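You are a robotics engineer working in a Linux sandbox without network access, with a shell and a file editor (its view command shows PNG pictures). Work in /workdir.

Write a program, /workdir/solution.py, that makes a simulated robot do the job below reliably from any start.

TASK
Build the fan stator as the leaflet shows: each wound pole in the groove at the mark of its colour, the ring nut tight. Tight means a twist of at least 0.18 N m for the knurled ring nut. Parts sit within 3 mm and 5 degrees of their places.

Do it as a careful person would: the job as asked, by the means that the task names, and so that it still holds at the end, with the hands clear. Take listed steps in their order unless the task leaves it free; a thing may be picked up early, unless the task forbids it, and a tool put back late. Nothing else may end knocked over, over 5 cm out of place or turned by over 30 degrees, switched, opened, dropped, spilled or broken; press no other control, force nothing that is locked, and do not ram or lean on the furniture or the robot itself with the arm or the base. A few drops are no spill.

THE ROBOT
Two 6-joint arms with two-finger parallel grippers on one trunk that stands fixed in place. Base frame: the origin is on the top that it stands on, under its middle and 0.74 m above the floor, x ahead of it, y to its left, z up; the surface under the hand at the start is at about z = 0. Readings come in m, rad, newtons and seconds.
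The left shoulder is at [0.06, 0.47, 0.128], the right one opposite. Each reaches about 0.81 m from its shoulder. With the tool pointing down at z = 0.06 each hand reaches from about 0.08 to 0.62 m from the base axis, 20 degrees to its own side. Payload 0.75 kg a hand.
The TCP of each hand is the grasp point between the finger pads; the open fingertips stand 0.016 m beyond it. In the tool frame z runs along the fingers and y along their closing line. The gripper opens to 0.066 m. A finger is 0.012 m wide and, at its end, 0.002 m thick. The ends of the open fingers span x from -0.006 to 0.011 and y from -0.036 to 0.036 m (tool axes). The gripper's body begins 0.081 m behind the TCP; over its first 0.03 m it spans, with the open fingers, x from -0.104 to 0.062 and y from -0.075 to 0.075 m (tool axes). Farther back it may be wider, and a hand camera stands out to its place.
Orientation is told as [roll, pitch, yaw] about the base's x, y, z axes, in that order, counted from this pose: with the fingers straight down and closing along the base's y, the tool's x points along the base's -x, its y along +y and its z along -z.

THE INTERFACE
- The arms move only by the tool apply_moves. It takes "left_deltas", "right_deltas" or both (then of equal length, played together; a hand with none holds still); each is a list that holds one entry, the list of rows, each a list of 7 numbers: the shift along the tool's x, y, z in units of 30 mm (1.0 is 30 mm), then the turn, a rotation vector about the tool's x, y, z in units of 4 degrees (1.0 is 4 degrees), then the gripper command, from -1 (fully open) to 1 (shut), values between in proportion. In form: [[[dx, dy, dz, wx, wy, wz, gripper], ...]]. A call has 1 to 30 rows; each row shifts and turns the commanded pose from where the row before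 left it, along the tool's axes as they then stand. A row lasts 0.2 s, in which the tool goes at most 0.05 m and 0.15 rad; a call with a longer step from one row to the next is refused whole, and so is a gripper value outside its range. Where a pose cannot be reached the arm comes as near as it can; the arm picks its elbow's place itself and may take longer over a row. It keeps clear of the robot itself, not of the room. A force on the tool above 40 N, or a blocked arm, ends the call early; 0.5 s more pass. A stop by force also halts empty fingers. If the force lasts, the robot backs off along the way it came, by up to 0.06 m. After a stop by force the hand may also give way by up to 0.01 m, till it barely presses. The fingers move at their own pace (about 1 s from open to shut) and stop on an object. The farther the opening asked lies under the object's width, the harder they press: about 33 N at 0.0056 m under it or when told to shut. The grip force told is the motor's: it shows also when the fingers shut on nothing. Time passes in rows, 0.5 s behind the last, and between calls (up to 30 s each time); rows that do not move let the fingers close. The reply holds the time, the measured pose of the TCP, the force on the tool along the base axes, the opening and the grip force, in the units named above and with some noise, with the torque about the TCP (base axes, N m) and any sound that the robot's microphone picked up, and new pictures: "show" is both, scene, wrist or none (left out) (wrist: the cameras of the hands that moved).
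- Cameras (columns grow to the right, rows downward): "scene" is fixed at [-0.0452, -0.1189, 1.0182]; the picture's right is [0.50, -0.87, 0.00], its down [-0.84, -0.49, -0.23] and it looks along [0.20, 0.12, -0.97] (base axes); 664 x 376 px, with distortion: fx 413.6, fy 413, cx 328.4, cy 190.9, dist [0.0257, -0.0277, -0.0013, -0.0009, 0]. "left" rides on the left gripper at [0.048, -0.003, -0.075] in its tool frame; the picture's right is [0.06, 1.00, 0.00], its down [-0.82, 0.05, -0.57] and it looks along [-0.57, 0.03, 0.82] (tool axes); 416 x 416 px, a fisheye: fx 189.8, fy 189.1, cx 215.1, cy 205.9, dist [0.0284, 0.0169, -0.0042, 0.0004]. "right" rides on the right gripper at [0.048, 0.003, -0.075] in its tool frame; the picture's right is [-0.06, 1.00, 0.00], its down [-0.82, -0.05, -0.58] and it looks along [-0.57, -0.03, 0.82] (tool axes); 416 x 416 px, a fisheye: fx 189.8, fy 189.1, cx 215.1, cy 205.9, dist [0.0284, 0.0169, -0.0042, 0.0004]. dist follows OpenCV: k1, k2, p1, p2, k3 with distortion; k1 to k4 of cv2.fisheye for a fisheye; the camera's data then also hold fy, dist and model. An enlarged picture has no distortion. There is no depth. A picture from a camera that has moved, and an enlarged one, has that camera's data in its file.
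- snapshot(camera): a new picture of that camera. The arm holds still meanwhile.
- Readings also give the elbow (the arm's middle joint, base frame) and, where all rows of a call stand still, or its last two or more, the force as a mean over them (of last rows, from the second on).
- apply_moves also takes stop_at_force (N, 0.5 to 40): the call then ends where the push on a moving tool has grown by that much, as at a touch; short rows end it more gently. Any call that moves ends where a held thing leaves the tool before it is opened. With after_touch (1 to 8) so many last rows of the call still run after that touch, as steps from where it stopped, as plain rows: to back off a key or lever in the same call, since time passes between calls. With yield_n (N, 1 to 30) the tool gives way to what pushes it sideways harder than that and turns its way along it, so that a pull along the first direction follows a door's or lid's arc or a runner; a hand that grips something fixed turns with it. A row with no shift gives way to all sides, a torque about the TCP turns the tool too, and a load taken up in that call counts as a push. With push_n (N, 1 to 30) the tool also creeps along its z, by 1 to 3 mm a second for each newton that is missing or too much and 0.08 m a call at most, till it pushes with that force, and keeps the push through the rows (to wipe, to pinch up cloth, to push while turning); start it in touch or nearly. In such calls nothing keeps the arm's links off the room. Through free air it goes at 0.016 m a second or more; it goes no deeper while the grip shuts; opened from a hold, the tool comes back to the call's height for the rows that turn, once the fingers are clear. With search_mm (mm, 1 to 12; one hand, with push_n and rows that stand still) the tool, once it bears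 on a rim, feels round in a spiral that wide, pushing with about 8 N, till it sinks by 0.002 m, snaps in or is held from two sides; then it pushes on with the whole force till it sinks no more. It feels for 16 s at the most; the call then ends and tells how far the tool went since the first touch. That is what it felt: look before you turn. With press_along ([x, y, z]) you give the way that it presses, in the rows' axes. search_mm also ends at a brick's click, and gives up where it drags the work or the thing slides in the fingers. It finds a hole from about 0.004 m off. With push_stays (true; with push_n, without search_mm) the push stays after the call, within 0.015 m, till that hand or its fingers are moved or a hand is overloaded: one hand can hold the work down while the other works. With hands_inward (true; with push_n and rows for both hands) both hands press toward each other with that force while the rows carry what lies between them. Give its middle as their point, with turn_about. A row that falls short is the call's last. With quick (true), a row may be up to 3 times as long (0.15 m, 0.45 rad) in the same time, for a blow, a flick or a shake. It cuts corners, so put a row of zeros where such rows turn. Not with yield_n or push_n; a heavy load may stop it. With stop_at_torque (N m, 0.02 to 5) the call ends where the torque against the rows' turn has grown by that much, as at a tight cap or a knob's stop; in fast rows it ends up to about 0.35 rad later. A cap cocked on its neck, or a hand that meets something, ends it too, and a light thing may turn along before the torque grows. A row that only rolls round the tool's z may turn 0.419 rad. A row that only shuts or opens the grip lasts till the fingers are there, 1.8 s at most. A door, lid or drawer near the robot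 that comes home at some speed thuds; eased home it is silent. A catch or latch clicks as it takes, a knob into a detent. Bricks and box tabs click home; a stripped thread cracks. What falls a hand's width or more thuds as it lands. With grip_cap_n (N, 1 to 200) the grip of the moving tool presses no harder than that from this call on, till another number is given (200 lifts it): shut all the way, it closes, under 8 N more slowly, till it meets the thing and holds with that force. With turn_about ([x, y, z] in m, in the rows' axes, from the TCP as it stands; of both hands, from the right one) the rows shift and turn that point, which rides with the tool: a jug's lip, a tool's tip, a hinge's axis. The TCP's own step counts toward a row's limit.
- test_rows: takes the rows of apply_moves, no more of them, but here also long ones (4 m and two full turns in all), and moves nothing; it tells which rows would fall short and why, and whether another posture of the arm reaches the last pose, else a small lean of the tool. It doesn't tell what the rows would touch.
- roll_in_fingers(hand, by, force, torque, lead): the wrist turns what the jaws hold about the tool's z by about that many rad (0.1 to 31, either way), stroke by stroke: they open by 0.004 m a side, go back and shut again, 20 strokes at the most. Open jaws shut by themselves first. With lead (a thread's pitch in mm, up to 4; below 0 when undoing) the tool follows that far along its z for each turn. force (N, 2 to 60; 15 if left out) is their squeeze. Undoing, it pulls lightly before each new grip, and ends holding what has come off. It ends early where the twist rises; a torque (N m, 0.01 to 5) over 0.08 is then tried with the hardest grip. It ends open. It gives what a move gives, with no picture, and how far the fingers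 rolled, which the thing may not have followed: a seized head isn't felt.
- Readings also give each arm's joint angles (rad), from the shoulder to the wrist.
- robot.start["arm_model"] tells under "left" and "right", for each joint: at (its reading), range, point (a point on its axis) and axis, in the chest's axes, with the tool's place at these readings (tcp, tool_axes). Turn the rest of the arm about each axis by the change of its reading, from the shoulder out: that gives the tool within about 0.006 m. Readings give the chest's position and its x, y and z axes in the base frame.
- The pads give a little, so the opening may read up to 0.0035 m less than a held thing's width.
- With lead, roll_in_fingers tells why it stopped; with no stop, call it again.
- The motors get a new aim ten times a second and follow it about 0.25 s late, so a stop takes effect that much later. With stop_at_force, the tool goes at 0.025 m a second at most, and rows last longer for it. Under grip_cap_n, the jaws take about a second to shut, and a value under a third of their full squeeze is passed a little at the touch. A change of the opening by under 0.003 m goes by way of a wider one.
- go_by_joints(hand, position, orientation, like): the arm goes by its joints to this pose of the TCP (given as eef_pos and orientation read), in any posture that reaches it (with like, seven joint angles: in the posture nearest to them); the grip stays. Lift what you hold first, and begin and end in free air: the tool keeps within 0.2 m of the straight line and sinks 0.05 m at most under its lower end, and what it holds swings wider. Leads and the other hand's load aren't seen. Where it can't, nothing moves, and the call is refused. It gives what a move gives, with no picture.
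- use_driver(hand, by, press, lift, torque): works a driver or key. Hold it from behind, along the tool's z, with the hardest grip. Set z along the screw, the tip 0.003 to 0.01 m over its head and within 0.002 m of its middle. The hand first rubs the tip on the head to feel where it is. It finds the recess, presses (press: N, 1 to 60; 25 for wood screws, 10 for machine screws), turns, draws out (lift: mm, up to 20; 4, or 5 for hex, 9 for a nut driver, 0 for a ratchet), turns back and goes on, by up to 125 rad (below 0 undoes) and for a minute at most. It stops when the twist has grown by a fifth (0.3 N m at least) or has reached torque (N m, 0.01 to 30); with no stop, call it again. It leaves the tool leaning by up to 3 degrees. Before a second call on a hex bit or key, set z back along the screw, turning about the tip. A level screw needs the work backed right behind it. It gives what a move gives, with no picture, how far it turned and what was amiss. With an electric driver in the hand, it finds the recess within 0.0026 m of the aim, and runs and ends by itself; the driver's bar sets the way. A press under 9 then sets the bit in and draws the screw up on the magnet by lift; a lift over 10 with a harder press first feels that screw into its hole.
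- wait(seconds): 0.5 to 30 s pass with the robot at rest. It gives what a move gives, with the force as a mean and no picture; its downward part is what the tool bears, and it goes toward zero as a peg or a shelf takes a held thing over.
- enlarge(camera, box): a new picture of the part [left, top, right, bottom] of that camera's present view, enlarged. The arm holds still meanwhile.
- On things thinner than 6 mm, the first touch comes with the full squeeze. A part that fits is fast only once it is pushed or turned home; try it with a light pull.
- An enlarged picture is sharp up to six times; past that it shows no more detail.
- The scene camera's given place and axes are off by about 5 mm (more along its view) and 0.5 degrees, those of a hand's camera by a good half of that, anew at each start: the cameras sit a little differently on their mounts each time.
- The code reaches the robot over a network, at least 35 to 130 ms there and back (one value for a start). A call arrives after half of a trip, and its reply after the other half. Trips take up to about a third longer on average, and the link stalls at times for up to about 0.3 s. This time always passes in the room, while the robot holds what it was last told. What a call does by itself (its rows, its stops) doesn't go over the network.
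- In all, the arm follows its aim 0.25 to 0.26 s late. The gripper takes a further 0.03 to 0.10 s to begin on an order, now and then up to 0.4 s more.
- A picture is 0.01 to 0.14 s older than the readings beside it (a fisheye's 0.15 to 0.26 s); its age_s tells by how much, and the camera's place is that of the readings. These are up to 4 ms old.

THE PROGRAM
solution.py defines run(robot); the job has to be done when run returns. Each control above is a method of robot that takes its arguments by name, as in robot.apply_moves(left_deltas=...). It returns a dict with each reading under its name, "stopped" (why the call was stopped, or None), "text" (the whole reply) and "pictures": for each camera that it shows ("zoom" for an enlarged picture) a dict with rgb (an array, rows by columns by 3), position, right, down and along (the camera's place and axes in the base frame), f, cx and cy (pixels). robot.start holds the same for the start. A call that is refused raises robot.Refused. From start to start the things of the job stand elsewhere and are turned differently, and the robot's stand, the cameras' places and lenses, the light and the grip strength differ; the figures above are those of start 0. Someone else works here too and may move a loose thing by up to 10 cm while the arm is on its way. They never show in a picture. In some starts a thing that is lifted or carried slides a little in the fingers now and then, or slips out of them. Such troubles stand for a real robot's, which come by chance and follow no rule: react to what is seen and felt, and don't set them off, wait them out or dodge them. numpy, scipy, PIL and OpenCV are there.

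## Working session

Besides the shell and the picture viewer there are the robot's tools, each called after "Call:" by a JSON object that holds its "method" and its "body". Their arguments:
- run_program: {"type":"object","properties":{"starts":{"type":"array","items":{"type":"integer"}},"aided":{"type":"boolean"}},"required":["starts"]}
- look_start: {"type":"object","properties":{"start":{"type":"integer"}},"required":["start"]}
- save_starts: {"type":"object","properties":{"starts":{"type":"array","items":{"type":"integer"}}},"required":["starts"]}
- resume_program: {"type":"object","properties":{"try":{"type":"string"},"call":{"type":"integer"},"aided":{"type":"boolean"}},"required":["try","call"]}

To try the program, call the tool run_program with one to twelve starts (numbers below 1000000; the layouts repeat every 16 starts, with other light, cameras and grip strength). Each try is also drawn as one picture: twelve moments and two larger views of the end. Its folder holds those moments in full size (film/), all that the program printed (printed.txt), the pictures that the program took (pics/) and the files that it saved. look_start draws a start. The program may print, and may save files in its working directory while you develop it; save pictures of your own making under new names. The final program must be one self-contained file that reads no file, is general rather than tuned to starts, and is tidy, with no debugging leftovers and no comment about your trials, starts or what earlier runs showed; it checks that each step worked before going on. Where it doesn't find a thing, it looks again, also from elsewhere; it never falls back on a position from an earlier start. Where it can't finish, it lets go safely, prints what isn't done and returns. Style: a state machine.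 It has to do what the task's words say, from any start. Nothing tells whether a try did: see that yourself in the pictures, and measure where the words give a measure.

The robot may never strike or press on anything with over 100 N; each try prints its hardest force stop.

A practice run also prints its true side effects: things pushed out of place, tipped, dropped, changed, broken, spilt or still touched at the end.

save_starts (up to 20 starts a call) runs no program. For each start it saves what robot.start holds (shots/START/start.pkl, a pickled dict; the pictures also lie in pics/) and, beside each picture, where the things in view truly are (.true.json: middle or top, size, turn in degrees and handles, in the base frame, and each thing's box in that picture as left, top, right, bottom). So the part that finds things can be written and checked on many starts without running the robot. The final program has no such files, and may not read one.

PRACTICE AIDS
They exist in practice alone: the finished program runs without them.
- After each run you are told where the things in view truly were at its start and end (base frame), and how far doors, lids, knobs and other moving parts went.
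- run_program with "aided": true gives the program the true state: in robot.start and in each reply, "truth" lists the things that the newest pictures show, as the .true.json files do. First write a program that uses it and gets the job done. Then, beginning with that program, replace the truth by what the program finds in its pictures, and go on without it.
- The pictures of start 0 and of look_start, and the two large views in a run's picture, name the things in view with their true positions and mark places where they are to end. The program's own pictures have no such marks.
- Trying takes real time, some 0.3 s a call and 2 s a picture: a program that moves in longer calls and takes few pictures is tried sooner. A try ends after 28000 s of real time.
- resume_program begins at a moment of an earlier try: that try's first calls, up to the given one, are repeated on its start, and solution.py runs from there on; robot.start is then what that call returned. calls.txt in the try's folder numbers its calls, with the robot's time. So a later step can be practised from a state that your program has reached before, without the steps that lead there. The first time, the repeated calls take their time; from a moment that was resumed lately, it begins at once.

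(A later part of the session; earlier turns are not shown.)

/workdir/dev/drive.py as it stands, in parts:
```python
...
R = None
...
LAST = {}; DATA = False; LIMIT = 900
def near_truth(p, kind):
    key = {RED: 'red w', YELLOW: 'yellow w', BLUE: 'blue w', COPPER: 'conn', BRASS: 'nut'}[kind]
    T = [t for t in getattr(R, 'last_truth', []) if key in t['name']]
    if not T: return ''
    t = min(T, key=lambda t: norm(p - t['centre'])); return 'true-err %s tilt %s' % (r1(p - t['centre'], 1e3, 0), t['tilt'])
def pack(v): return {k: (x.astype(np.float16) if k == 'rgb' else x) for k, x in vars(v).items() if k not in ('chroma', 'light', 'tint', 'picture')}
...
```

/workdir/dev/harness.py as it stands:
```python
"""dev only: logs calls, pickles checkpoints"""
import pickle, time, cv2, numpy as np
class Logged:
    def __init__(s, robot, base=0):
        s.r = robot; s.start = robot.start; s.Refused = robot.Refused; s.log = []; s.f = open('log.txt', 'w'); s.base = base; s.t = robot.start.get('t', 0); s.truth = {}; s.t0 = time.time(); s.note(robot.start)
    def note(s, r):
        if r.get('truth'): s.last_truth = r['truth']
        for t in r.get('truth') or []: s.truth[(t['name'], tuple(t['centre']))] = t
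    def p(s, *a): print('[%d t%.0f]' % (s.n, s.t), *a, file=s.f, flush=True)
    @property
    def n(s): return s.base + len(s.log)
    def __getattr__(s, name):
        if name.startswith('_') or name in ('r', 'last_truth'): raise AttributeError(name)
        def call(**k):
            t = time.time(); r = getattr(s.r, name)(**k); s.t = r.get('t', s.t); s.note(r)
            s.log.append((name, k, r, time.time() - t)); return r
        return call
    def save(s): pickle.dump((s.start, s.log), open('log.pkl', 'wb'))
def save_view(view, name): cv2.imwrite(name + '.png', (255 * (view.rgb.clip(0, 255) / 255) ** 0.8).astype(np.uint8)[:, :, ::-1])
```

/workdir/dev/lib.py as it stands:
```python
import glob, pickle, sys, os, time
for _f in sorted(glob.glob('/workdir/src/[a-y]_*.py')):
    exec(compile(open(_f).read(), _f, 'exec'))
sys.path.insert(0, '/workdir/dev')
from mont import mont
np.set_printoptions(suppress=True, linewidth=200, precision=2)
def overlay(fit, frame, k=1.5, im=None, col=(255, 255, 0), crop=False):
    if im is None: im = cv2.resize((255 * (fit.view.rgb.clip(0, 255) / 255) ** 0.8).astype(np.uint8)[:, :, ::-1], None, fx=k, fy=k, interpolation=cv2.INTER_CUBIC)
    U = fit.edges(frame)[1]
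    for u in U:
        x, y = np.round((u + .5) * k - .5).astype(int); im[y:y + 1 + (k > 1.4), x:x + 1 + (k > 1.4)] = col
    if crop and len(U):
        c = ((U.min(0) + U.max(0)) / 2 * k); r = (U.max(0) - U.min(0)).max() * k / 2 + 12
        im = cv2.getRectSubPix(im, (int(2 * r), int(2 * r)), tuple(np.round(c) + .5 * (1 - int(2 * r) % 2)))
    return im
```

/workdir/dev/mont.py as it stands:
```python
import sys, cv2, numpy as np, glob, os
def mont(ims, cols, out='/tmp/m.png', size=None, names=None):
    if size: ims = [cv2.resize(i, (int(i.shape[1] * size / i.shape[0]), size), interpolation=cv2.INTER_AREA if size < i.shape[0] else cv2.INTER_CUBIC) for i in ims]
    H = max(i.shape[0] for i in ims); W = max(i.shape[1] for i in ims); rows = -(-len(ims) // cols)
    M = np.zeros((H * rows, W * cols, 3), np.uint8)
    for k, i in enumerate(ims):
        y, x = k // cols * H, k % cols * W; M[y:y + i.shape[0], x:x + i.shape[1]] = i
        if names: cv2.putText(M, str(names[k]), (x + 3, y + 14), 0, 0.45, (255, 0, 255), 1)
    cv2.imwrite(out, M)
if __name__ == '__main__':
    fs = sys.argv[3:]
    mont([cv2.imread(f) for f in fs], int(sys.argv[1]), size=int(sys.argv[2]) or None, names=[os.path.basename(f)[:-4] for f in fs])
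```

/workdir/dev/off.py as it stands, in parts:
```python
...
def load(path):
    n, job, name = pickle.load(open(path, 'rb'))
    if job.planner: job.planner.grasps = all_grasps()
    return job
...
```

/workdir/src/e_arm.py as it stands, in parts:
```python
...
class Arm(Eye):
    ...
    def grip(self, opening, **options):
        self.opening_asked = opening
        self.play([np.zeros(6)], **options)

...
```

Call:
{"method": "run_program", "body": {"starts": [16,19,20,21,22,25,29,30], "aided": true}}

```text
start 16: the program ran to its end; ended at 1036 s after 690 calls; force stops 0; side effects: none; picture: runs/037_start16/film.png
truly, at the start (base frame, m): red wound pole middle [0.272, 0.266, 0.031], turned 179.0 degrees; yellow wound pole middle [0.098, 0.335, 0.012], turned 88.0 degrees; blue wound pole middle [0.146, -0.185, 0.031], turned -11.0 degrees; red wound pole middle [0.175, 0.122, 0.023], turned -91.0 degrees; yellow wound pole middle [0.228, -0.345, 0.023], turned -160.0 degrees; blue wound pole middle [0.27, 0.354, 0.031], turned 3.0 degrees; red wound pole middle [0.112, -0.08, 0.019], turned -129.0 degrees; yellow wound pole middle [0.283, 0.128, 0.015], turned 3.0 degrees; blue wound pole middle [0.22, 0.239, 0.031], turned 9.0 degrees; connection ring middle [0.282, -0.102, 0.013], turned -109.0 degrees; knurled ring nut middle [0.287, -0.289, 0.013], turned -158.0 degrees; stator leaflet middle [0.48, 0.044, 0.133], turned -88.0 degrees; stator hub stand middle [0.22, 0.04, 0.034], turned -90.0 degrees; grease tin middle [0.61, -0.46, 0.03], turned -78.0 degrees; flux tin middle [0.54, -0.54, 0.018], turned -78.0 degrees; pole board middle [0.228, 0.264, 0.004], turned -87.0 degrees
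truly, at the end (base frame, m): red wound pole middle [0.239, 0.005, 0.041], turned -61.0 degrees; yellow wound pole middle [0.189, 0.014, 0.041], turned -140.0 degrees; blue wound pole middle [0.213, 0.001, 0.041], turned -100.0 degrees; red wound pole middle [0.24, 0.074, 0.041], turned 61.0 degrees; yellow wound pole middle [0.257, 0.026, 0.041], turned -19.0 degrees; blue wound pole middle [0.19, 0.065, 0.041], turned 139.0 degrees; red wound pole middle [0.181, 0.04, 0.041], turned 180.0 degrees; yellow wound pole middle [0.213, 0.078, 0.041], turned 100.0 degrees; blue wound pole middle [0.257, 0.052, 0.041], turned 19.0 degrees; connection ring middle [0.22, 0.04, 0.048], turned 73.0 degrees; knurled ring nut middle [0.22, 0.039, 0.059], turned 173.0 degrees; pole board middle [0.227, 0.264, 0.004], turned -87.0 degrees; flux tin middle [0.54, -0.54, 0.018], turned -78.0 degrees; grease tin middle [0.61, -0.46, 0.03], turned -78.0 degrees; ring board middle [0.232, -0.181, 0.004], turned -92.0 degrees; stator leaflet middle [0.48, 0.044, 0.133], turned -88.0 degrees
The stator is built and the ring nut is tight.

start 19: the program ran to its end; ended at 1293 s after 785 calls; force stops 0; side effects: none; picture: runs/037_start19/film.png
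truly, at the start (base frame, m): red wound pole middle [0.286, 0.217, 0.031], turned 76.0 degrees; yellow wound pole middle [0.157, 0.277, 0.012], turned -74.0 degrees; blue wound pole middle [0.057, -0.14, 0.023], turned -64.0 degrees; red wound pole middle [0.135, 0.093, 0.023], turned 158.0 degrees; yellow wound pole middle [0.037, -0.315, 0.023], turned 52.0 degrees; blue wound pole middle [0.274, 0.32, 0.031], turned 131.0 degrees; red wound pole middle [0.233, -0.216, 0.031], turned -118.0 degrees; yellow wound pole middle [0.3, 0.123, 0.031], turned 45.0 degrees; blue wound pole middle [0.146, 0.173, 0.023], turned -58.0 degrees; connection ring middle [0.32, -0.223, 0.013], turned 140.0 degrees; knurled ring nut middle [0.208, -0.393, 0.007], turned -149.0 degrees; varnish tin middle [0.64, 0.52, 0.06], turned -78.0 degrees; pole board middle [0.281, 0.224, 0.004], turned -97.0 degrees; ring board middle [0.27, -0.225, 0.004], turned -90.0 degrees
truly, at the end (base frame, m): red wound pole middle [0.291, 0.029, 0.041], turned 61.0 degrees; yellow wound pole middle [0.265, 0.033, 0.041], turned 101.0 degrees; blue wound pole middle [0.265, -0.045, 0.041], turned -100.0 degrees; red wound pole middle [0.233, -0.006, 0.041], turned -178.0 degrees; yellow wound pole middle [0.309, -0.02, 0.041], turned -20.0 degrees; blue wound pole middle [0.242, 0.02, 0.041], turned 140.0 degrees; red wound pole middle [0.291, -0.04, 0.041], turned -63.0 degrees; yellow wound pole middle [0.242, -0.031, 0.041], turned -139.0 degrees; blue wound pole middle [0.309, 0.007, 0.041], turned 19.0 degrees; connection ring middle [0.272, -0.006, 0.048], turned -175.0 degrees; knurled ring nut middle [0.272, -0.005, 0.06], turned -110.0 degrees; ring board middle [0.27, -0.225, 0.004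], turned -90.0 degrees; pole board middle [0.281, 0.224, 0.004], turned -97.0 degrees; varnish tin middle [0.64, 0.52, 0.06], turned -78.0 degrees; flux tin middle [0.59, -0.59, 0.018], turned -78.0 degrees; grease tin middle [0.66, -0.51, 0.03], turned -78.0 degrees
An arm was held up: stopped in row 11 (right hand): the held thing left the tool; the commanded pose is now the measured one
The ring nut has slipped out of the fingers.
The thread has not caught the ring nut.
The thread has not caught the ring nut.
The ring nut has slipped out of the fingers.
An arm was held up: stopped in row 2 (right hand): the held thing left the tool; the commanded pose is now the measured one
The ring nut has slipped out of the fingers.
The thread has not caught the ring nut.
Not done, because the ring nut could not be put down. Still to fit: ring nut - the nut is not tight.

start 20: the program ran to its end; ended at 1150 s after 861 calls; force stops 0; side effects: none; picture: runs/037_start20/film.png
truly, at the start (base frame, m): red wound pole middle [0.326, 0.213, 0.031], turned 179.0 degrees; yellow wound pole middle [0.107, 0.282, 0.023], turned 120.0 degrees; blue wound pole middle [0.257, -0.236, 0.031], turned -64.0 degrees; red wound pole middle [0.272, 0.073, 0.018], turned 20.0 degrees; yellow wound pole middle [0.036, -0.177, 0.023], turned -98.0 degrees; blue wound pole middle [0.322, 0.279, 0.031], turned -175.0 degrees; red wound pole middle [0.171, -0.133, 0.012], turned -136.0 degrees; yellow wound pole middle [0.33, 0.148, 0.031], turned -174.0 degrees; blue wound pole middle [0.096, 0.065, 0.023], turned -71.0 degrees; connection ring middle [0.319, -0.165, 0.013], turned -123.0 degrees; knurled ring nut middle [0.299, -0.31, 0.015], turned -29.0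 degrees; stator hub stand middle [0.27, -0.01, 0.034], turned -90.0 degrees; stator leaflet middle [0.524, 0.01, 0.133], turned -92.0 degrees; pole board middle [0.282, 0.211, 0.004], turned -87.0 degrees; ring board middle [0.28, -0.235, 0.004], turned -95.0 degrees; flux tin middle [0.59, -0.59, 0.018], turned -78.0 degrees
truly, at the end (base frame, m): red wound pole middle [0.29, 0.024, 0.041], turned 60.0 degrees; yellow wound pole middle [0.307, -0.025, 0.041], turned -20.0 degrees; blue wound pole middle [0.262, -0.05, 0.041], turned -101.0 degrees; red wound pole middle [0.231, -0.01, 0.041], turned 180.0 degrees; yellow wound pole middle [0.264, 0.028, 0.041], turned 99.0 degrees; blue wound pole middle [0.307, 0.002, 0.041], turned 20.0 degrees; red wound pole middle [0.289, -0.046, 0.041], turned -60.0 degrees; yellow wound pole middle [0.24, -0.037, 0.041], turned -139.0 degrees; blue wound pole middle [0.24, 0.015, 0.041], turned 139.0 degrees; connection ring middle [0.27, -0.011, 0.048], turned -66.0 degrees; knurled ring nut middle [0.27, -0.011, 0.059], turned 135.0 degrees; ring board middle [0.28, -0.235, 0.004], turned -95.0 degrees; pole board middle [0.282, 0.211, 0.004], turned -87.0 degrees; varnish tin middle [0.64, 0.52, 0.06], turned -78.0 degrees; flux tin middle [0.59, -0.59, 0.018], turned -78.0 degrees; grease tin middle [0.66, -0.51, 0.03], turned -78.0 degrees
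The thread has not caught the ring nut.
An arm was held up: stopped in row 5 (right hand): the held thing left the tool; the commanded pose is now the measured one
An arm was held up: stopped in row 4 (right hand): the held thing left the tool; the commanded pose is now the measured one
The ring nut has slipped out of the fingers.
The thread has not caught the ring nut.
An arm was held up: stopped in row 5 (right hand): the held thing left the tool; the commanded pose is now the measured one
The ring nut has slipped out of the fingers.
The thread has not caught the ring nut.
An arm was held up: stopped in row 5 (right hand): the held thing left the tool; the commanded pose is now the measured one
The ring nut has slipped out of the fingers.
The thread has not caught the ring nut.
An arm was held up: stopped in row 5 (right hand): the held thing left the tool; the commanded pose is now the measured one
The ring nut has slipped out of the fingers.
The thread has not caught the ring nut.
An arm was held up: stopped in row 5 (right hand): the held thing left the tool; the commanded pose is now the measured one
The ring nut has slipped out of the fingers.
The thread has not caught the ring nut.
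An arm was held up: stopped in row 5 (right hand): the held thing left the tool; the commanded pose is now the measured one
Not done, because the arms are held up again and again. Still to fit: ring nut - the nut is not tight.

start 21: the program ran to its end; ended at 1180 s after 860 calls; force stops 0; side effects: none; picture: runs/037_start21/film.png
truly, at the start (base frame, m): red wound pole middle [0.296, 0.339, 0.031], turned -87.0 degrees; yellow wound pole middle [0.252, 0.42, 0.031], turned -170.0 degrees; blue wound pole middle [0.099, -0.153, 0.023], turned 31.0 degrees; red wound pole middle [0.123, 0.179, 0.023], turned -46.0 degrees; yellow wound pole middle [0.125, -0.265, 0.023], turned 151.0 degrees; blue wound pole middle [0.355, 0.451, 0.012], turned -174.0 degrees; red wound pole middle [0.151, -0.013, 0.023], turned 110.0 degrees; yellow wound pole middle [0.309, 0.248, 0.031], turned 173.0 degrees; blue wound pole middle [0.237, 0.327, 0.031], turned 171.0 degrees; connection ring middle [0.256, -0.029, 0.013], turned -75.0 degrees; knurled ring nut middle [0.287, -0.186, 0.015], turned -1.0 degrees; ring board middle [0.264, -0.128, 0.004], turned -86.0 degrees; stator hub stand middle [0.27, 0.09, 0.034], turned -90.0 degrees; pole board middle [0.276, 0.32, 0.004], turned -100.0 degrees; stator leaflet middle [0.53, 0.076, 0.133], turned -81.0 degrees
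truly, at the end (base frame, m): red wound pole middle [0.29, 0.123, 0.041], turned 59.0 degrees; yellow wound pole middle [0.263, 0.129, 0.041], turned 101.0 degrees; blue wound pole middle [0.263, 0.051, 0.041], turned -100.0 degrees; red wound pole middle [0.231, 0.09, 0.041], turned -180.0 degrees; yellow wound pole middle [0.239, 0.064, 0.041], turned -140.0 degrees; blue wound pole middle [0.24, 0.115, 0.041], turned 141.0 degrees; red wound pole middle [0.29, 0.055, 0.041], turned -61.0 degrees; yellow wound pole middle [0.307, 0.076, 0.041], turned -21.0 degrees; blue wound pole middle [0.307, 0.103, 0.041], turned 18.0 degrees; connection ring middle [0.27, 0.09, 0.048], turned 43.0 degrees; knurled ring nut middle [0.27, 0.09, 0.059], turned 28.0 degrees; pole board middle [0.276, 0.32, 0.004], turned -100.0 degrees; flux tin middle [0.59, -0.49, 0.018], turned -78.0 degrees; ring board middle [0.264, -0.128, 0.004], turned -86.0 degrees; grease tin middle [0.66, -0.41, 0.03], turned -78.0 degrees; varnish tin middle [0.64, 0.62, 0.06], turned -78.0 degrees
An arm was held up: stopped in row 10 (right hand): the held thing left the tool; the commanded pose is now the measured one
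The yellow pole has slipped out of the fingers.
An arm was held up: stopped in row 10 (left hand): the held thing left the tool; the commanded pose is now the measured one
The blue pole has slipped out of the fingers.
An arm was held up: stopped in row 10 (right hand): the held thing left the tool; the commanded pose is now the measured one
The ring nut has slipped out of the fingers.
The thread has not caught the ring nut.
An arm was held up: stopped in row 5 (left hand): the held thing left the tool; the commanded pose is now the measured one
The ring nut has slipped out of the fingers.
The thread has not caught the ring nut.
An arm was held up: stopped in row 5 (left hand): the held thing left the tool; the commanded pose is now the measured one
The ring nut has slipped out of the fingers.
The thread has not caught the ring nut.
An arm was held up: stopped in row 5 (left hand): the held thing left the tool; the commanded pose is now the measured one
The ring nut has slipped out of the fingers.
The thread has not caught the ring nut.
An arm was held up: stopped in row 5 (left hand): the held thing left the tool; the commanded pose is now the measured one
Not done, because the ring nut could not be put down. Still to fit: ring nut - the nut is not tight.

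start 22: the program ran to its end; ended at 1204 s after 892 calls; force stops 0; side effects: none; picture: runs/037_start22/film.png
truly, at the start (base frame, m): red wound pole middle [0.348, 0.205, 0.031], turned 26.0 degrees; yellow wound pole middle [0.231, 0.294, 0.031], turned 125.0 degrees; blue wound pole middle [0.276, -0.26, 0.031], turned 74.0 degrees; red wound pole middle [0.161, 0.085, 0.023], turned -86.0 degrees; yellow wound pole middle [0.163, -0.271, 0.023], turned -85.0 degrees; blue wound pole middle [0.406, 0.267, 0.023], turned 24.0 degrees; red wound pole middle [0.215, -0.138, 0.031], turned 171.0 degrees; yellow wound pole middle [0.292, 0.109, 0.031], turned -51.0 degrees; blue wound pole middle [0.231, 0.205, 0.031], turned -179.0 degrees; connection ring middle [0.317, -0.149, 0.013], turned -144.0 degrees; knurled ring nut middle [0.355, -0.255, 0.015], turned 41.0 degrees; stator leaflet middle [0.5, -0.01, 0.133], turned -90.0 degrees; stator hub stand middle [0.27, -0.01, 0.034], turned -90.0 degrees; ring board middle [0.281, -0.222, 0.004], turned -75.0 degrees; pole board middle [0.27, 0.205, 0.004], turned -90.0 degrees
truly, at the end (base frame, m): red wound pole middle [0.29, 0.024, 0.041], turned 60.0 degrees; yellow wound pole middle [0.263, 0.029, 0.041], turned 99.0 degrees; blue wound pole middle [0.263, -0.05, 0.041], turned -100.0 degrees; red wound pole middle [0.23, -0.01, 0.041], turned 180.0 degrees; yellow wound pole middle [0.307, -0.024, 0.041], turned -19.0 degrees; blue wound pole middle [0.24, 0.015, 0.041], turned 141.0 degrees; red wound pole middle [0.289, -0.044, 0.041], turned -60.0 degrees; yellow wound pole middle [0.239, -0.035, 0.041], turned -141.0 degrees; blue wound pole middle [0.307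, 0.003, 0.041], turned 20.0 degrees; connection ring middle [0.27, -0.01, 0.048], turned 105.0 degrees; knurled ring nut middle [0.27, -0.01, 0.059], turned -82.0 degrees; ring board middle [0.281, -0.222, 0.004], turned -75.0 degrees; pole board middle [0.27, 0.205, 0.004], turned -90.0 degrees; varnish tin middle [0.64, 0.52, 0.06], turned -78.0 degrees
The thread has not caught the ring nut.
An arm was held up: stopped in row 5 (right hand): the held thing left the tool; the commanded pose is now the measured one
The ring nut has slipped out of the fingers.
The thread has not caught the ring nut.
An arm was held up: stopped in row 5 (right hand): the held thing left the tool; the commanded pose is now the measured one
The ring nut has slipped out of the fingers.
The thread has not caught the ring nut.
An arm was held up: stopped in row 5 (right hand): the held thing left the tool; the commanded pose is now the measured one
The ring nut has slipped out of the fingers.
The thread has not caught the ring nut.
An arm was held up: stopped in row 4 (right hand): the held thing left the tool; the commanded pose is now the measured one
The ring nut has slipped out of the fingers.
The thread has not caught the ring nut.
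An arm was held up: stopped in row 5 (right hand): the held thing left the tool; the commanded pose is now the measured one
The ring nut has slipped out of the fingers.
The thread has not caught the ring nut.
An arm was held up: stopped in row 5 (right hand): the held thing left the tool; the commanded pose is now the measured one
The ring nut has slipped out of the fingers.
The thread has not caught the ring nut.
An arm was held up: stopped in row 5 (right hand): the held thing left the tool; the commanded pose is now the measured one
Not done, because the arms are held up again and again. Still to fit: ring nut - the nut is not tight.

start 25: the program ran to its end; ended at 851 s after 568 calls; force stops 0; side effects: none; picture: runs/037_start25/film.png
truly, at the start (base frame, m): red wound pole middle [0.283, 0.34, 0.031], turned -109.0 degrees; yellow wound pole middle [0.25, 0.477, 0.023], turned 169.0 degrees; blue wound pole middle [0.105, -0.121, 0.012], turned -61.0 degrees; red wound pole middle [0.172, 0.236, 0.031], turned 175.0 degrees; yellow wound pole middle [0.025, -0.12, 0.023], turned 122.0 degrees; blue wound pole middle [0.375, 0.353, 0.023], turned 147.0 degrees; red wound pole middle [0.202, -0.027, 0.031], turned -69.0 degrees; yellow wound pole middle [0.223, 0.175, 0.025], turned -100.0 degrees; blue wound pole middle [0.171, 0.303, 0.031], turned -179.0 degrees; connection ring middle [0.294, -0.097, 0.013], turned -52.0 degrees; knurled ring nut middle [0.274, -0.205, 0.015], turned 23.0 degrees; stator leaflet middle [0.48, 0.088, 0.133], turned -86.0 degrees; ring board middle [0.234, -0.122, 0.004], turned -92.0 degrees; pole board middle [0.211, 0.303, 0.004], turned -90.0 degrees; stator hub stand middle [0.22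, 0.09, 0.034], turned -90.0 degrees
truly, at the end (base frame, m): red wound pole middle [0.24, 0.124, 0.041], turned 59.0 degrees; yellow wound pole middle [0.214, 0.129, 0.041], turned 100.0 degrees; blue wound pole middle [0.213, 0.05, 0.041], turned -100.0 degrees; red wound pole middle [0.18, 0.09, 0.041], turned 179.0 degrees; yellow wound pole middle [0.189, 0.065, 0.041], turned -140.0 degrees; blue wound pole middle [0.258, 0.103, 0.041], turned 19.0 degrees; red wound pole middle [0.239, 0.056, 0.041], turned -61.0 degrees; yellow wound pole middle [0.257, 0.076, 0.041], turned -21.0 degrees; blue wound pole middle [0.19, 0.115, 0.041], turned 140.0 degrees; connection ring middle [0.22, 0.091, 0.048], turned -48.0 degrees; knurled ring nut middle [0.22, 0.09, 0.059], turned 42.0 degrees; pole board middle [0.211, 0.303, 0.004], turned -90.0 degrees; flux tin middle [0.54, -0.49, 0.018], turned -78.0 degrees; grease tin middle [0.61, -0.41, 0.03], turned -78.0 degrees; varnish tin middle [0.59, 0.62, 0.06], turned -78.0 degrees; ring board middle [0.234, -0.122, 0.004], turned -92.0 degrees
The stator is built and the ring nut is tight.

start 29: the program ran to its end; ended at 600 s after 412 calls; force stops 0; side effects: none; picture: runs/037_start29/film.png
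truly, at the start (base frame, m): red wound pole middle [0.345, 0.172, 0.031], turned -105.0 degrees; yellow wound pole middle [0.195, 0.26, 0.031], turned -30.0 degrees; blue wound pole middle [0.271, -0.336, 0.031], turned -6.0 degrees; red wound pole middle [0.176, 0.079, 0.012], turned -65.0 degrees; yellow wound pole middle [0.1, -0.325, 0.023], turned -131.0 degrees; blue wound pole middle [0.3, 0.315, 0.023], turned 124.0 degrees; red wound pole middle [0.201, -0.231, 0.031], turned 54.0 degrees; yellow wound pole middle [0.344, 0.102, 0.031], turned -84.0 degrees; blue wound pole middle [0.121, 0.141, 0.023], turned -129.0 degrees; connection ring middle [0.327, -0.243, 0.013], turned -19.0 degrees; knurled ring nut middle [0.355, -0.396, 0.012], turned 92.0 degrees; ring board middle [0.28, -0.298, 0.004], turned -84.0 degrees; pole board middle [0.288, 0.179, 0.004], turned -83.0 degrees; stator hub stand middle [0.27, -0.06, 0.034], turned -90.0 degrees; varnish tin middle [0.64, 0.47, 0.06], turned -78.0 degrees; stator leaflet middle [0.529, -0.047, 0.133], turned -92.0 degrees
truly, at the end (base frame, m): red wound pole middle [0.29, -0.026, 0.041], turned 60.0 degrees; yellow wound pole middle [0.307, -0.074, 0.041], turned -20.0 degrees; blue wound pole middle [0.307, -0.047, 0.041], turned 20.0 degrees; red wound pole middle [0.231, -0.06, 0.041], turned 180.0 degrees; yellow wound pole middle [0.263, -0.021, 0.041], turned 100.0 degrees; blue wound pole middle [0.3, 0.315, 0.023], turned 124.0 degrees; red wound pole middle [0.29, -0.094, 0.041], turned -60.0 degrees; yellow wound pole middle [0.24, -0.085, 0.041], turned -140.0 degrees; blue wound pole middle [0.263, -0.099, 0.041], turned -100.0 degrees; connection ring middle [0.327, -0.243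, 0.013], turned -19.0 degrees; knurled ring nut middle [0.355, -0.396, 0.012], turned 92.0 degrees; ring board middle [0.28, -0.298, 0.004], turned -84.0 degrees; pole board middle [0.288, 0.179, 0.004], turned -83.0 degrees; flux tin middle [0.59, -0.64, 0.018], turned -78.0 degrees; grease tin middle [0.66, -0.56, 0.03], turned -78.0 degrees; stator hub stand middle [0.27, -0.06, 0.034], turned -90.0 degrees
The left arm has no room to unfold and stays where it is.
An arm was held up: stopped in row 10 (right hand): the held thing left the tool; the commanded pose is now the measured one
The red pole has slipped out of the fingers.
Not done, because a blue pole could not be brought to the hub. Still to fit: blue pole, connection ring, ring nut - the nut is not tight.

start 30: the program ran to its end; ended at 373 s after 270 calls; force stops 0; side effects: none; picture: runs/037_start30/film.png
truly, at the start (base frame, m): red wound pole middle [0.242, 0.151, 0.031], turned -75.0 degrees; yellow wound pole middle [0.081, 0.319, 0.023], turned -37.0 degrees; blue wound pole middle [0.086, -0.277, 0.019], turned 87.0 degrees; red wound pole middle [0.158, 0.107, 0.031], turned -140.0 degrees; yellow wound pole middle [0.196, -0.3, 0.031], turned 98.0 degrees; blue wound pole middle [0.373, 0.318, 0.023], turned -12.0 degrees; red wound pole middle [0.064, -0.167, 0.023], turned 31.0 degrees; yellow wound pole middle [0.262, 0.067, 0.031], turned 75.0 degrees; blue wound pole middle [0.03, 0.182, 0.023], turned -118.0 degrees; connection ring middle [0.245, -0.229, 0.013], turned -74.0 degrees; knurled ring nut middle [0.257, -0.303, 0.015], turned 82.0 degrees; varnish tin middle [0.59, 0.47, 0.06], turned -78.0 degrees; flux tin middle [0.54, -0.64,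 0.018], turned -78.0 degrees; grease tin middle [0.61, -0.56, 0.03], turned -78.0 degrees; ring board middle [0.22, -0.275, 0.004], turned -90.0 degrees; pole board middle [0.239, 0.155, 0.004], turned -99.0 degrees
truly, at the end (base frame, m): red wound pole middle [0.24, -0.094, 0.041], turned -60.0 degrees; yellow wound pole middle [0.081, 0.319, 0.023], turned -37.0 degrees; blue wound pole middle [0.086, -0.277, 0.019], turned 87.0 degrees; red wound pole middle [0.181, -0.06, 0.041], turned -180.0 degrees; yellow wound pole middle [0.257, -0.073, 0.041], turned -19.0 degrees; blue wound pole middle [0.373, 0.318, 0.023], turned -12.0 degrees; red wound pole middle [0.24, -0.026, 0.041], turned 60.0 degrees; yellow wound pole middle [0.19, -0.085, 0.041], turned -140.0 degrees; blue wound pole middle [0.03, 0.182, 0.023], turned -118.0 degrees; connection ring middle [0.245, -0.229, 0.013], turned -74.0 degrees; knurled ring nut middle [0.257, -0.303, 0.015], turned 82.0 degrees; ring board middle [0.22, -0.275, 0.004], turned -90.0 degrees; grease tin middle [0.61, -0.56, 0.03], turned -78.0 degrees; flux tin middle [0.54, -0.64, 0.018], turned -78.0 degrees; varnish tin middle [0.59, 0.47, 0.06], turned -78.0 degrees; stator leaflet middle [0.485, -0.041, 0.133], turned -87.0 degrees
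The left arm has no room to unfold and stays where it is.
Not done, because a yellow pole could not be brought to the hub. Still to fit: yellow pole, blue pole, blue pole, blue pole, connection ring, ring nut - the nut is not tight.
```

```bash
cd /workdir && for s in 20 22; do echo == $s; awk '/STATE start_nut/{f=1} f' runs/037_start$s/log.txt | grep -v "track hub\|close_in\|STATE screw" | sed 's/the commanded pose is now the measured one//; s/(right hand): the torque grew by the amount asked//; s/true-err//' | cut -c1-150 | head -42; done
```

```text
== 20
[502 t728] STATE start_nut real 744
[503 t730]   play right {'grip_cap_n': 12} [] tool [275.3 -7.3 66.5] op 0.0274 T -0.03
[504 t734]   play right {'push_n': 3} [] tool [272.2 -8.9 61.2] op 0.0271 T 0.03
[510 t739]   SEARCH hub right True [272.0 -10.1 0.0] cpu 1.0
[512 t739]   height ring nut 9.7 0.61  [2 -0 1] tilt 0
[514 t745]   play right {'grip_cap_n': 18} [] tool [273.7 -8.6 65.9] op 0.0271 T 0.07
[515 t751]   play right {'stop_at_torque': 0.12} [] tool [272.2 -8.2 64.7] op 0.027 T 0.05
[519 t757]   height ring nut 8.8 0.68  [2 -0 1] tilt 0
[523 t763]   play right {'grip_cap_n': 18} [] tool [272.5 -10.2 60.6] op 0.0272 T -0.03
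[524 t770]   play right {'stop_at_torque': 0.12} [] tool [271.8 -9.5 61.2] op 0.0271 T 0.07
[528 t775]   height ring nut 6.7 0.63  [1 -0 1] tilt 0
[531 t780]   play right {'grip_cap_n': 18} [] tool [273.3 -10.1 59.6] op 0.0272 T 0.0
[532 t786]   play right {'stop_at_torque': 0.12} [] tool [271.9 -9.0 59.5] op 0.0274 T 0.04
[537 t791]   SEARCH hub right False [271.6 -11.0 -0.5] cpu 1.3
[537 t791] STATE release real 808
[540 t798] STATE check_seat real 810
[542 t798]   height ring nut 5.9 0.65  [3 -0 1] tilt 0
[542 t798] STATE choose real 814
[542 t798] STATE visit_nut real 814
[545 t801]   height ring nut 6.0 0.59  [2 -0 1] tilt 0
[549 t805]   height ring nut 5.6 0.65  [2 -0 0] tilt 0
[551 t809]   play right {'grip_cap_n': 18} [] tool [274.2 -9.4 60.6] op 0.027 T 0.0
[552 t815]   play right {'stop_at_torque': 0.12} [] tool [271.8 -8.7 59.6] op 0.0269 T 0.03
[557 t820]   SEARCH hub right True [272.1 -11.3 0.0] cpu 1.0
[559 t820]   height ring nut 3.6 0.69  [2 -0 0] tilt 0
[562 t826]   play right {'grip_cap_n': 18} [] tool [274.1 -9.6 58.1] op 0.0268 T 0.01
[563 t833]   play right {'stop_at_torque': 0.12} [] tool [272.0 -8.6 57.8] op 0.0268 T 0.03
[568 t837]   SEARCH hub right True [271.9 -11.2 0.0] cpu 1.3
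[570 t837]   height ring nut 2.1 0.73  [2 -0 -0] tilt 0
[572 t843]   play right {'grip_cap_n': 18} [] tool [272.4 -10.7 56.1] op 0.0269 T 0.02
[573 t851]   play right {'stop_at_torque': 0.12} [] tool [270.8 -13.2 54.9] op 0.0268 T 0.05
[574 t854]   play right {'stop_at_torque': 0.12} [] tool [270.1 -10.4 54.7] op 0.0268 T 0.02
[579 t858]   SEARCH hub right True [271.7 -11.2 0.0] cpu 1.3
[581 t858]   height ring nut 1.4 0.73  [2 -0 1] tilt 0
[585 t866]   play right {'grip_cap_n': 18} [] tool [273.4 -10.0 53.5] op 0.027 T -0.01
[586 t869]   play right {'stop_at_torque': 0.12} ['stopped in row 10 ; '] tool [274.0 -11.2 53.6] op 0.027 T -0.16
[587 t870] STATE tighten real 906
[588 t870]   play right {'grip_cap_n': 200} [] tool [274.0 -11.2 53.6] op 0.0268 T 0.0
[623 t897]   SEARCH hub right True [271.9 -11.1 0.0] cpu 1.1
[625 t897]   height ring nut 1.1 0.73  [2 -0 1] tilt 0
[627 t903]   play right {'grip_cap_n': 18} [] tool [272.7 -10.7 54.8] op 0.0269 T 0.0
[628 t904]   play right {'stop_at_torque': 0.12} ['stopped in row 3 ; '] tool [272.6 -10.7 54.8] op 0.0271 T -0.14
== 22
[504 t750] STATE start_nut real 775
[505 t752]   play right {'grip_cap_n': 12} [] tool [274.2 -7.7 70.4] op 0.0268 T 0.03
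[506 t756]   play right {'push_n': 3} [] tool [271.9 -7.6 64.7] op 0.027 T 0.02
[511 t762]   height ring nut 9.7 0.59  [2 0 0] tilt 0
[514 t766]   play right {'grip_cap_n': 18} [] tool [272.4 -9.4 63.9] op 0.0271 T 0.01
[515 t774]   play right {'stop_at_torque': 0.12} [] tool [272.0 -7.9 62.0] op 0.0268 T 0.04
[519 t778]   height ring nut 8.4 0.74  [2 0 1] tilt 0
[523 t784]   play right {'grip_cap_n': 18} [] tool [274.6 -7.5 60.8] op 0.0271 T -0.01
[524 t791]   play right {'stop_at_torque': 0.12} [] tool [272.0 -6.5 60.6] op 0.0271 T 0.06
[528 t795]   height ring nut 6.5 0.67  [2 0 0] tilt 0
[530 t799]   play right {'grip_cap_n': 18} [] tool [274.6 -7.5 63.1] op 0.0273 T 0.0
[531 t805]   play right {'stop_at_torque': 0.12} [] tool [272.0 -6.5 62.7] op 0.0273 T 0.06
[535 t810]   height ring nut 5.0 0.69  [2 1 1] tilt 0
[537 t814]   play right {'grip_cap_n': 18} [] tool [273.3 -8.6 59.6] op 0.0271 T 0.01
[538 t821]   play right {'stop_at_torque': 0.12} [] tool [272.0 -8.3 57.9] op 0.0268 T 0.06
[543 t825]   SEARCH hub right True [272.2 -9.5 0.0] cpu 0.9
[545 t825]   height ring nut 3.7 0.68  [2 1 1] tilt 0
[549 t834]   play right {'grip_cap_n': 18} [] tool [273.8 -8.5 56.0] op 0.0268 T -0.01
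[550 t840]   play right {'stop_at_torque': 0.12} [] tool [271.8 -7.4 56.8] op 0.0268 T 0.06
[555 t844]   SEARCH hub right True [272.3 -10.0 0.0] cpu 0.9
[557 t844]   height ring nut 2.6 0.64  [3 0 1] tilt 0
[560 t851]   play right {'grip_cap_n': 18} [] tool [274.2 -8.0 55.7] op 0.0268 T 0.0
[561 t858]   play right {'stop_at_torque': 0.12} [] tool [270.9 -12.2 54.9] op 0.0268 T 0.03
[562 t861]   play right {'stop_at_torque': 0.12} [] tool [269.8 -8.5 54.4] op 0.0268 T 0.04
[567 t865]   SEARCH hub right True [272.0 -9.8 0.0] cpu 1.2
[569 t865]   height ring nut 1.4 0.73  [2 0 1] tilt 0
[571 t871]   play right {'grip_cap_n': 18} [] tool [274.6 -7.4 58.3] op 0.0271 T -0.05
[572 t876]   play right {'stop_at_torque': 0.12} ['stopped in row 19 ; '] tool [274.1 -12.2 59.0] op 0.0268 T -0.12
[573 t877] STATE tighten real 925
[574 t878]   play right {'grip_cap_n': 200} [] tool [274.1 -12.2 59.0] op 0.0266 T 0.04
[608 t905]   height ring nut 1.2 0.63  [2 1 2] tilt 0
[610 t909]   play right {'grip_cap_n': 18} [] tool [274.2 -7.9 53.5] op 0.0271 T -0.01
[611 t911]   play right {'stop_at_torque': 0.12} ['stopped in row 5 ; '] tool [274.5 -8.8 53.8] op 0.0268 T -0.16
[612 t912] STATE tighten real 981
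[613 t913]   play right {'grip_cap_n': 200} [] tool [274.6 -8.7 53.8] op 0.0266 T -0.01
[648 t941]   height ring nut 1.0 0.63  [3 1 1] tilt 0
[652 t947]   play right {'grip_cap_n': 18} [] tool [274.4 -7.7 56.2] op 0.0271 T 0.04
[653 t948]   play right {'stop_at_torque': 0.12} ['stopped in row 2 ; '] tool [274.5 -7.7 56.2] op 0.0271 T -0.07
[654 t948] STATE tighten real 1025
[655 t950]   play right {'grip_cap_n': 200} [] tool [274.5 -7.7 56.2] op 0.0268 T 0.02
[689 t976]   height ring nut 1.0 0.63  [3 0 2] tilt 0
[691 t980]   play right {'grip_cap_n': 18} [] tool [273.2 -8.8 54.2] op 0.027 T 0.03
```

```bash
cd /workdir && grep "track hub" runs/037_start20/log.txt | awk '{print $5,$6}' | tr '\n' ' ' | sed 's/True/+/g; s/False/-/g' | cut -c1-1100; echo; ls runs/037_start20/ck05*; cat > solution.py <<'E'
import sys; sys.path.insert(0, '/workdir/dev')
import drive, lib
from lib import *
pl = Arm.play
def play(s, rows, **k):
    o = pl(s, rows, **k); r = drive.R.log[-1][2]
    if drive.LAST['state'] == 'tighten': drive.R.p('   T', r['right_wrist_torque'], 'grip', r['right_grip_force'], r['right_opening'], 'q6 %.3f %.3f' % (s.reading[5], s.command[5]))
    return o
Arm.play = play
def run(robot): drive.run(robot, resume='/workdir/runs/037_start20/ck0574.pkl', stop=lambda job, state: drive.R.n > 600)
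E
```

```text
+ 0.60 + 0.74 + 0.75 + 0.77 + 0.75 + 0.65 + 0.65 + 0.68 + 0.68 + 0.59 + 0.55 + 0.56 + 0.59 + 0.55 + 0.54 + 0.55 + 0.55 + 0.55 + 0.42 + 0.39 + 0.43 + 0.48 + 0.46 + 0.47 + 0.46 + 0.49 + 0.45 + 0.47 + 0.46 + 0.47 + 0.52 + 0.45 + 0.47 + 0.45 + 0.43 + 0.39 + 0.47 + 0.55 + 0.50 + 0.52 + 0.54 + 0.49 + 0.46 + 0.40 + 0.51 + 0.42 + 0.42 + 0.43 + 0.50 + 0.40 + 0.40 + 0.45 + 0.41 + 0.40 + 0.40 + 0.40 + 0.37 + 0.34 + 0.34 + 0.34 - 0.24 + 0.33 + 0.32 + 0.35 + 0.33 - 0.23 - 0.11 + 0.33 + 0.35 + 0.33 - 0.18 + 0.33 + 0.30 - 0.17 + 0.33 + 0.30 - 0.17 + 0.32 + 0.31 - 0.17 + 0.33 + 0.31 - 0.17 + 0.31 + 0.31 - 0.17 + 0.33 + 0.33 - 0.16 + 0.34 + 0.33 + 0.34 + 0.35 + 0.33 + 0.33 + 0.34 + 0.32 + 0.33 + 0.33 + 0.34 + 0.33 + 0.33 + 0.32 + 0.34 + 0.31 

runs/037_start20/ck0506.pkl
runs/037_start20/ck0515.pkl
runs/037_start20/ck0524.pkl
runs/037_start20/ck0532.pkl
runs/037_start20/ck0542.pkl
runs/037_start20/ck0546.pkl
runs/037_start20/ck0552.pkl
runs/037_start20/ck0563.pkl
runs/037_start20/ck0574.pkl
```

Call:
{"method": "resume_program", "body": {"try": "037_start20", "call": 574, "aided": true}}

```text
start 20: the program ran to its end; ended at 899 s after 44 calls; force stops 0; side effects: poles nut is still touched; picture: runs/038_start20/film.png
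truly, at the start (base frame, m): red wound pole middle [0.326, 0.213, 0.031], turned 179.0 degrees; yellow wound pole middle [0.107, 0.282, 0.023], turned 120.0 degrees; blue wound pole middle [0.257, -0.236, 0.031], turned -64.0 degrees; red wound pole middle [0.272, 0.073, 0.018], turned 20.0 degrees; yellow wound pole middle [0.036, -0.177, 0.023], turned -98.0 degrees; blue wound pole middle [0.322, 0.279, 0.031], turned -175.0 degrees; red wound pole middle [0.171, -0.133, 0.012], turned -136.0 degrees; yellow wound pole middle [0.33, 0.148, 0.031], turned -174.0 degrees; blue wound pole middle [0.096, 0.065, 0.023], turned -71.0 degrees; connection ring middle [0.319, -0.165, 0.013], turned -123.0 degrees; knurled ring nut middle [0.299, -0.31, 0.015], turned -29.0 degrees; stator hub stand middle [0.27, -0.01, 0.034], turned -90.0 degrees; stator leaflet middle [0.524, 0.01, 0.133], turned -92.0 degrees; pole board middle [0.282, 0.211, 0.004], turned -87.0 degrees; ring board middle [0.28, -0.235, 0.004], turned -95.0 degrees; flux tin middle [0.59, -0.59, 0.018], turned -78.0 degrees
truly, at the end (base frame, m): red wound pole middle [0.29, 0.023, 0.041], turned 60.0 degrees; yellow wound pole middle [0.307, -0.025, 0.041], turned -20.0 degrees; blue wound pole middle [0.262, -0.05, 0.041], turned -101.0 degrees; red wound pole middle [0.231, -0.011, 0.041], turned 180.0 degrees; yellow wound pole middle [0.264, 0.028, 0.041], turned 99.0 degrees; blue wound pole middle [0.307, 0.002, 0.041], turned 20.0 degrees; red wound pole middle [0.289, -0.046, 0.041], turned -60.0 degrees; yellow wound pole middle [0.24, -0.037, 0.041], turned -139.0 degrees; blue wound pole middle [0.24, 0.015, 0.041], turned 139.0 degrees; connection ring middle [0.27, -0.012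, 0.048], turned -64.0 degrees; knurled ring nut middle [0.27, -0.011, 0.059], turned 139.0 degrees; stator hub stand middle [0.27, -0.011, 0.034], turned -90.0 degrees; pole board middle [0.282, 0.211, 0.004], turned -87.0 degrees; ring board middle [0.28, -0.235, 0.004], turned -95.0 degrees; stator leaflet middle [0.524, 0.01, 0.133], turned -92.0 degrees; varnish tin middle [0.64, 0.52, 0.06], turned -78.0 degrees
```

```bash
cd /workdir && grep -v "^.*STATE" runs/038_start20/log.txt | cut -c1-120 | head -44; sed -n '/def tighten/,/ends/p' src/m_job.py | head -20
```

```text
[577 t861]   track hub False 0.19 [271.7 -11.3 -0.7]
[579 t861]   track hub True 0.31 [271.7 -11.3 -0.0]
[579 t861]   SEARCH hub right True [271.7 -11.3 0.0] cpu 1.4
[580 t861]   track hub True 0.31 [271.8 -11.3 -0.2]
[581 t861]   height ring nut 1.4 0.73 true-err [2 -0 1] tilt 0
[584 t869]   close_in err [-0.9 0.8 3.6] [-0.1 -0.3 0.1]
[585 t870]   play right {'grip_cap_n': 18} [] tool [271.9 -11.1 53.1] op 0.027 T -0.02
[586 t873]   play right {'stop_at_torque': 0.12} ['stopped in row 8 (right hand): the torque grew by the amount asked; t
[588 t875]    T [-0.21, 0.09, 0.03] grip 20.5 0.0269 q6 -2.036 -2.035
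[588 t875]   play right {'grip_cap_n': 200} [] tool [271.8 -11.2 53.6] op 0.0269 T 0.03
[589 t876]    T [-0.2, 0.11, 0.17] grip 20.7 0.0269 q6 -2.001 -2.035
[590 t877]    T [-0.19, 0.12, 0.21] grip 20.4 0.0269 q6 -1.981 -1.985
[591 t877]    T [-0.16, 0.1, 0.2] grip 20.7 0.0269 q6 -1.958 -1.965
[592 t878]    T [-0.03, -0.07, 0.26] grip 20.9 0.0269 q6 -1.943 -1.945
[593 t879]    T [-0.14, 0.05, 0.27] grip 20.8 0.0269 q6 -1.928 -1.925
[594 t880]    T [0.02, -0.06, 0.23] grip 20.8 0.0269 q6 -1.908 -1.905
[595 t880]    T [-0.15, 0.05, 0.28] grip 20.8 0.0269 q6 -1.881 -1.885
[596 t881]    T [-0.02, -0.03, 0.25] grip 20.7 0.0269 q6 -1.873 -1.865
[597 t882]    T [-0.03, -0.05, 0.26] grip 20.6 0.027 q6 -1.851 -1.845
[598 t883]    T [-0.11, 0.07, 0.2] grip 20.7 0.027 q6 -1.823 -1.825
[599 t883]    T [-0.04, -0.03, 0.22] grip 21.4 0.0271 q6 -1.811 -1.805
[600 t884]    T [-0.18, 0.06, 0.16] grip 21.6 0.0271 q6 -1.780 -1.785
[601 t885]    T [-0.11, 0.02, 0.17] grip 21.6 0.0272 q6 -1.728 -1.765
[602 t886]    T [-0.17, 0.03, 0.19] grip 21.2 0.0271 q6 -1.707 -1.715
[603 t887]    T [-0.11, 0.04, 0.13] grip 20.9 0.0271 q6 -1.689 -1.695
[604 t888]    T [-0.15, 0.04, 0.13] grip 21.1 0.027 q6 -1.642 -1.675
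[605 t888]    T [0.06, -0.04, 0.11] grip 20.9 0.0269 q6 -1.589 -1.625
[606 t890]    T [0.06, -0.04, 0.12] grip 21.3 0.0268 q6 -1.545 -1.575
[607 t890]    T [0.08, -0.01, 0.18] grip 20.3 0.0268 q6 -1.496 -1.525
[608 t891]    T [0.05, -0.02, 0.25] grip 20.9 0.0268 q6 -1.473 -1.475
[609 t892]    T [0.03, -0.03, 0.28] grip 20.5 0.0268 q6 -1.458 -1.455
[610 t893]    T [0.01, 0.01, 0.24] grip 20.6 0.0268 q6 -1.437 -1.435
[611 t894]    T [-0.05, 0.01, 0.24] grip 20.9 0.0268 q6 -1.413 -1.415
[612 t894]    T [-0.03, 0.01, 0.28] grip 19.9 0.0268 q6 -1.400 -1.395
[613 t895]    T [-0.01, -0.01, 0.22] grip 20.3 0.0268 q6 -1.381 -1.375
[614 t896]    T [-0.04, 0.01, 0.21] grip 20.8 0.0268 q6 -1.358 -1.355
[615 t896]    T [-0.05, 0.02, 0.18] grip 21.2 0.0269 q6 -1.332 -1.335
[616 t897]    T [-0.05, 0.08, 0.2] grip 20.5 0.0269 q6 -1.313 -1.315
[617 t898]    T [-0.05, 0.05, 0.2] grip 21.1 0.0269 q6 -1.293 -1.295
[618 t899] END real 74
    def tighten(self):
        """Grips hard and turns in small steps till the wrist feels the twist."""
        arm = self.move.arm
        if arm.opening < 26 * MM or self.off_nut() > 7 * MM:
            return self.screw
        arm.grip(0, grip_cap_n=200)
        twists = [0.0]
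        while len(twists) < 30 and arm.rolled < STROKE_START + STROKE + 0.2 and arm.opening > 25 * MM:
            arm.roll(0.02 if twists[-1] > 0.1 else 0.05, 0.05)
            twists.append(arm.torque[2] - WRIST_FRICTION)
            if twists[-1] > AMPLE_TWIST or sum(twist > SAFE_TWIST for twist in twists) > 5:
                self.tight = True
                arm.synchronise()
                self.withdraw(arm, 42 * MM)
                self.nut.seat = shift(NUT_SEAT * Z)
                return self.inspect
        arm.synchronise()
        return self.screw

    # ------------------------------------------------------------ ends
```

```bash
cd /workdir && for r in 035_start17 035_start23 035_start26 035_start27 035_start28 035_start31 037_start16 037_start19 037_start20 037_start21 037_start22 037_start25; do echo $r $(grep "grip_cap_n" runs/$r/log.txt | sed "s/.*grip_cap_n': \([0-9]*\)}.* op \([0-9.]*\).*/\1:\2/" | grep "0.02[67]" | head -12 | sed 's/0.02//' | tr '\n' ' '); done; python - <<'E'
import pickle,glob
for f in sorted(glob.glob('/workdir/shots/*/start.pkl'))[:2]:
    s=pickle.load(open(f,'rb')); print(list(s.keys())); print(s.get('text','')[:100])
E
```

```text
035_start17 200:64 12:68 10:74 10:74 10:76 10:7 10:72 10:72 10:76 200:64
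035_start23 200:65 12:69 10:72 10:73 10:76 10:72 10:7 10:72 10:73 200:67
035_start26 200:7 200:66 12:66 10:74 10:74 10:7 10:7 10:74 10:7 10:7 200:66 10:74
035_start27 200:66 12:69 10:69 10:69 10:73 10:73 10:73 10:73 10:69 200:66
035_start28 200:68 12:71 10:75 10:71 10:71 10:72 10:7 10:74 10:71 200:66
035_start31 200:69 12:72 10:74 10:74 10:75 10:72 10:71 10:72 10:74 200:66
037_start16 200:69 12:73 18:69 18:73 18:73 18:73 18:69 18:69 18:69 18:69 200:69
037_start19 200:65 200:65 6:7 200:65 200:65 12:7 18:73 18:7 18:7 18:7 18:73 6:73
037_start20 200:71 12:74 18:71 18:72 18:72 18:7 18:68 18:69 18:7 200:68 18:69 200:68
037_start21 200:7 200:66 200:7 12:74 18:7 18:74 18:7 18:7 18:7 18:7 18:7 200:7
037_start22 200:67 12:68 18:71 18:71 18:73 18:71 18:68 18:68 18:71 200:66 18:71 200:66
037_start25 200:68 200:68 12:68 18:72 18:72 18:68 18:68 18:68 18:68 18:72 200:68
['stopped', 'text', 't', 'left_eef_pos', 'left_orientation', 'left_wrist_force', 'left_wrist_torque', 'left_opening', 'left_grip_force', 'left_joint angles', 'left_elbow', 'right_eef_pos', 'right_orientation', 'right_wrist_force', 'right_wrist_torque', 'right_opening', 'right_grip_force', 'right_joint angles', 'right_elbow', 'chest position', 'chest axes', 'pictures', 'arm_model']
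t: 0.0
left_eef_pos: [0.3517, 0.0443, 0.216]
left_orientation: [0.014, 0.009, -0.002]
left_wrist_for
['stopped', 'text', 't', 'left_eef_pos', 'left_orientation', 'left_wrist_force', 'left_wrist_torque', 'left_opening', 'left_grip_force', 'left_joint angles', 'left_elbow', 'right_eef_pos', 'right_orientation', 'right_wrist_force', 'right_wrist_torque', 'right_opening', 'right_grip_force', 'right_joint angles', 'right_elbow', 'chest position', 'chest axes', 'pictures', 'arm_model']
t: 0.0
left_eef_pos: [0.3396, 0.1015, 0.2183]
left_orientation: [0.01, 0.007, 0.0]
left_wrist_force:
```

```bash
cd /workdir && cat > solution.py <<'E'
import sys; sys.path.insert(0, '/workdir/dev')
import drive, lib
from lib import *
def screw(self):
    R = drive.R; arm = self.move.arm
    def g(o, **k):
        arm.grip(o, **k); r = R.log[-1][2]; R.p('   G', o, k, 'grip', r['right_grip_force'], r['right_opening'])
    g(0); g(0, grip_cap_n=200); g(0); g(.01); g(0); g(.04); g(0, grip_cap_n=200); g(0); g(0, grip_cap_n=18); g(0, grip_cap_n=200); g(.04); g(0, grip_cap_n=10); g(0, grip_cap_n=200); g(0);  g(.04); g(0, grip_cap_n=14); g(0, grip_cap_n=200); g(.04); g(0.02, grip_cap_n=200); g(0.023); g(0.024); g(0.015)
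Job.screw = screw
def run(robot): drive.run(robot, resume='/workdir/runs/037_start20/ck0574.pkl')
E
```

```text
(no output)
```

Call:
{"method": "resume_program", "body": {"try": "037_start20", "call": 574}}

```text
start 20: the program ran to its end; ended at 880 s after 22 calls; force stops 0; side effects: poles nut is still touched; picture: runs/039_start20/film.png
truly, at the start (base frame, m): red wound pole middle [0.326, 0.213, 0.031], turned 179.0 degrees; yellow wound pole middle [0.107, 0.282, 0.023], turned 120.0 degrees; blue wound pole middle [0.257, -0.236, 0.031], turned -64.0 degrees; red wound pole middle [0.272, 0.073, 0.018], turned 20.0 degrees; yellow wound pole middle [0.036, -0.177, 0.023], turned -98.0 degrees; blue wound pole middle [0.322, 0.279, 0.031], turned -175.0 degrees; red wound pole middle [0.171, -0.133, 0.012], turned -136.0 degrees; yellow wound pole middle [0.33, 0.148, 0.031], turned -174.0 degrees; blue wound pole middle [0.096, 0.065, 0.023], turned -71.0 degrees; connection ring middle [0.319, -0.165, 0.013], turned -123.0 degrees; knurled ring nut middle [0.299, -0.31, 0.015], turned -29.0 degrees; stator hub stand middle [0.27, -0.01, 0.034], turned -90.0 degrees; stator leaflet middle [0.524, 0.01, 0.133], turned -92.0 degrees; pole board middle [0.282, 0.211, 0.004], turned -87.0 degrees; ring board middle [0.28, -0.235, 0.004], turned -95.0 degrees; flux tin middle [0.59, -0.59, 0.018], turned -78.0 degrees
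truly, at the end (base frame, m): red wound pole middle [0.29, 0.024, 0.041], turned 60.0 degrees; yellow wound pole middle [0.307, -0.025, 0.041], turned -20.0 degrees; blue wound pole middle [0.262, -0.05, 0.041], turned -101.0 degrees; red wound pole middle [0.231, -0.011, 0.041], turned 180.0 degrees; yellow wound pole middle [0.264, 0.028, 0.041], turned 99.0 degrees; red wound pole middle [0.289, -0.046, 0.041], turned -60.0 degrees; yellow wound pole middle [0.24, -0.037, 0.041], turned -139.0 degrees; blue wound pole middle [0.24, 0.015, 0.041], turned 139.0 degrees; connection ring middle [0.27, -0.011, 0.048], turned -64.0 degrees; knurled ring nut middle [0.27, -0.011, 0.06], turned -174.0 degrees; stator hub stand middle [0.27, -0.011, 0.034], turned -90.0 degrees; pole board middle [0.282, 0.211, 0.004], turned -87.0 degrees; ring board middle [0.28, -0.235, 0.004], turned -95.0 degrees; stator leaflet middle [0.524, 0.01, 0.133], turned -92.0 degrees; varnish tin middle [0.64, 0.52, 0.06], turned -78.0 degrees
```

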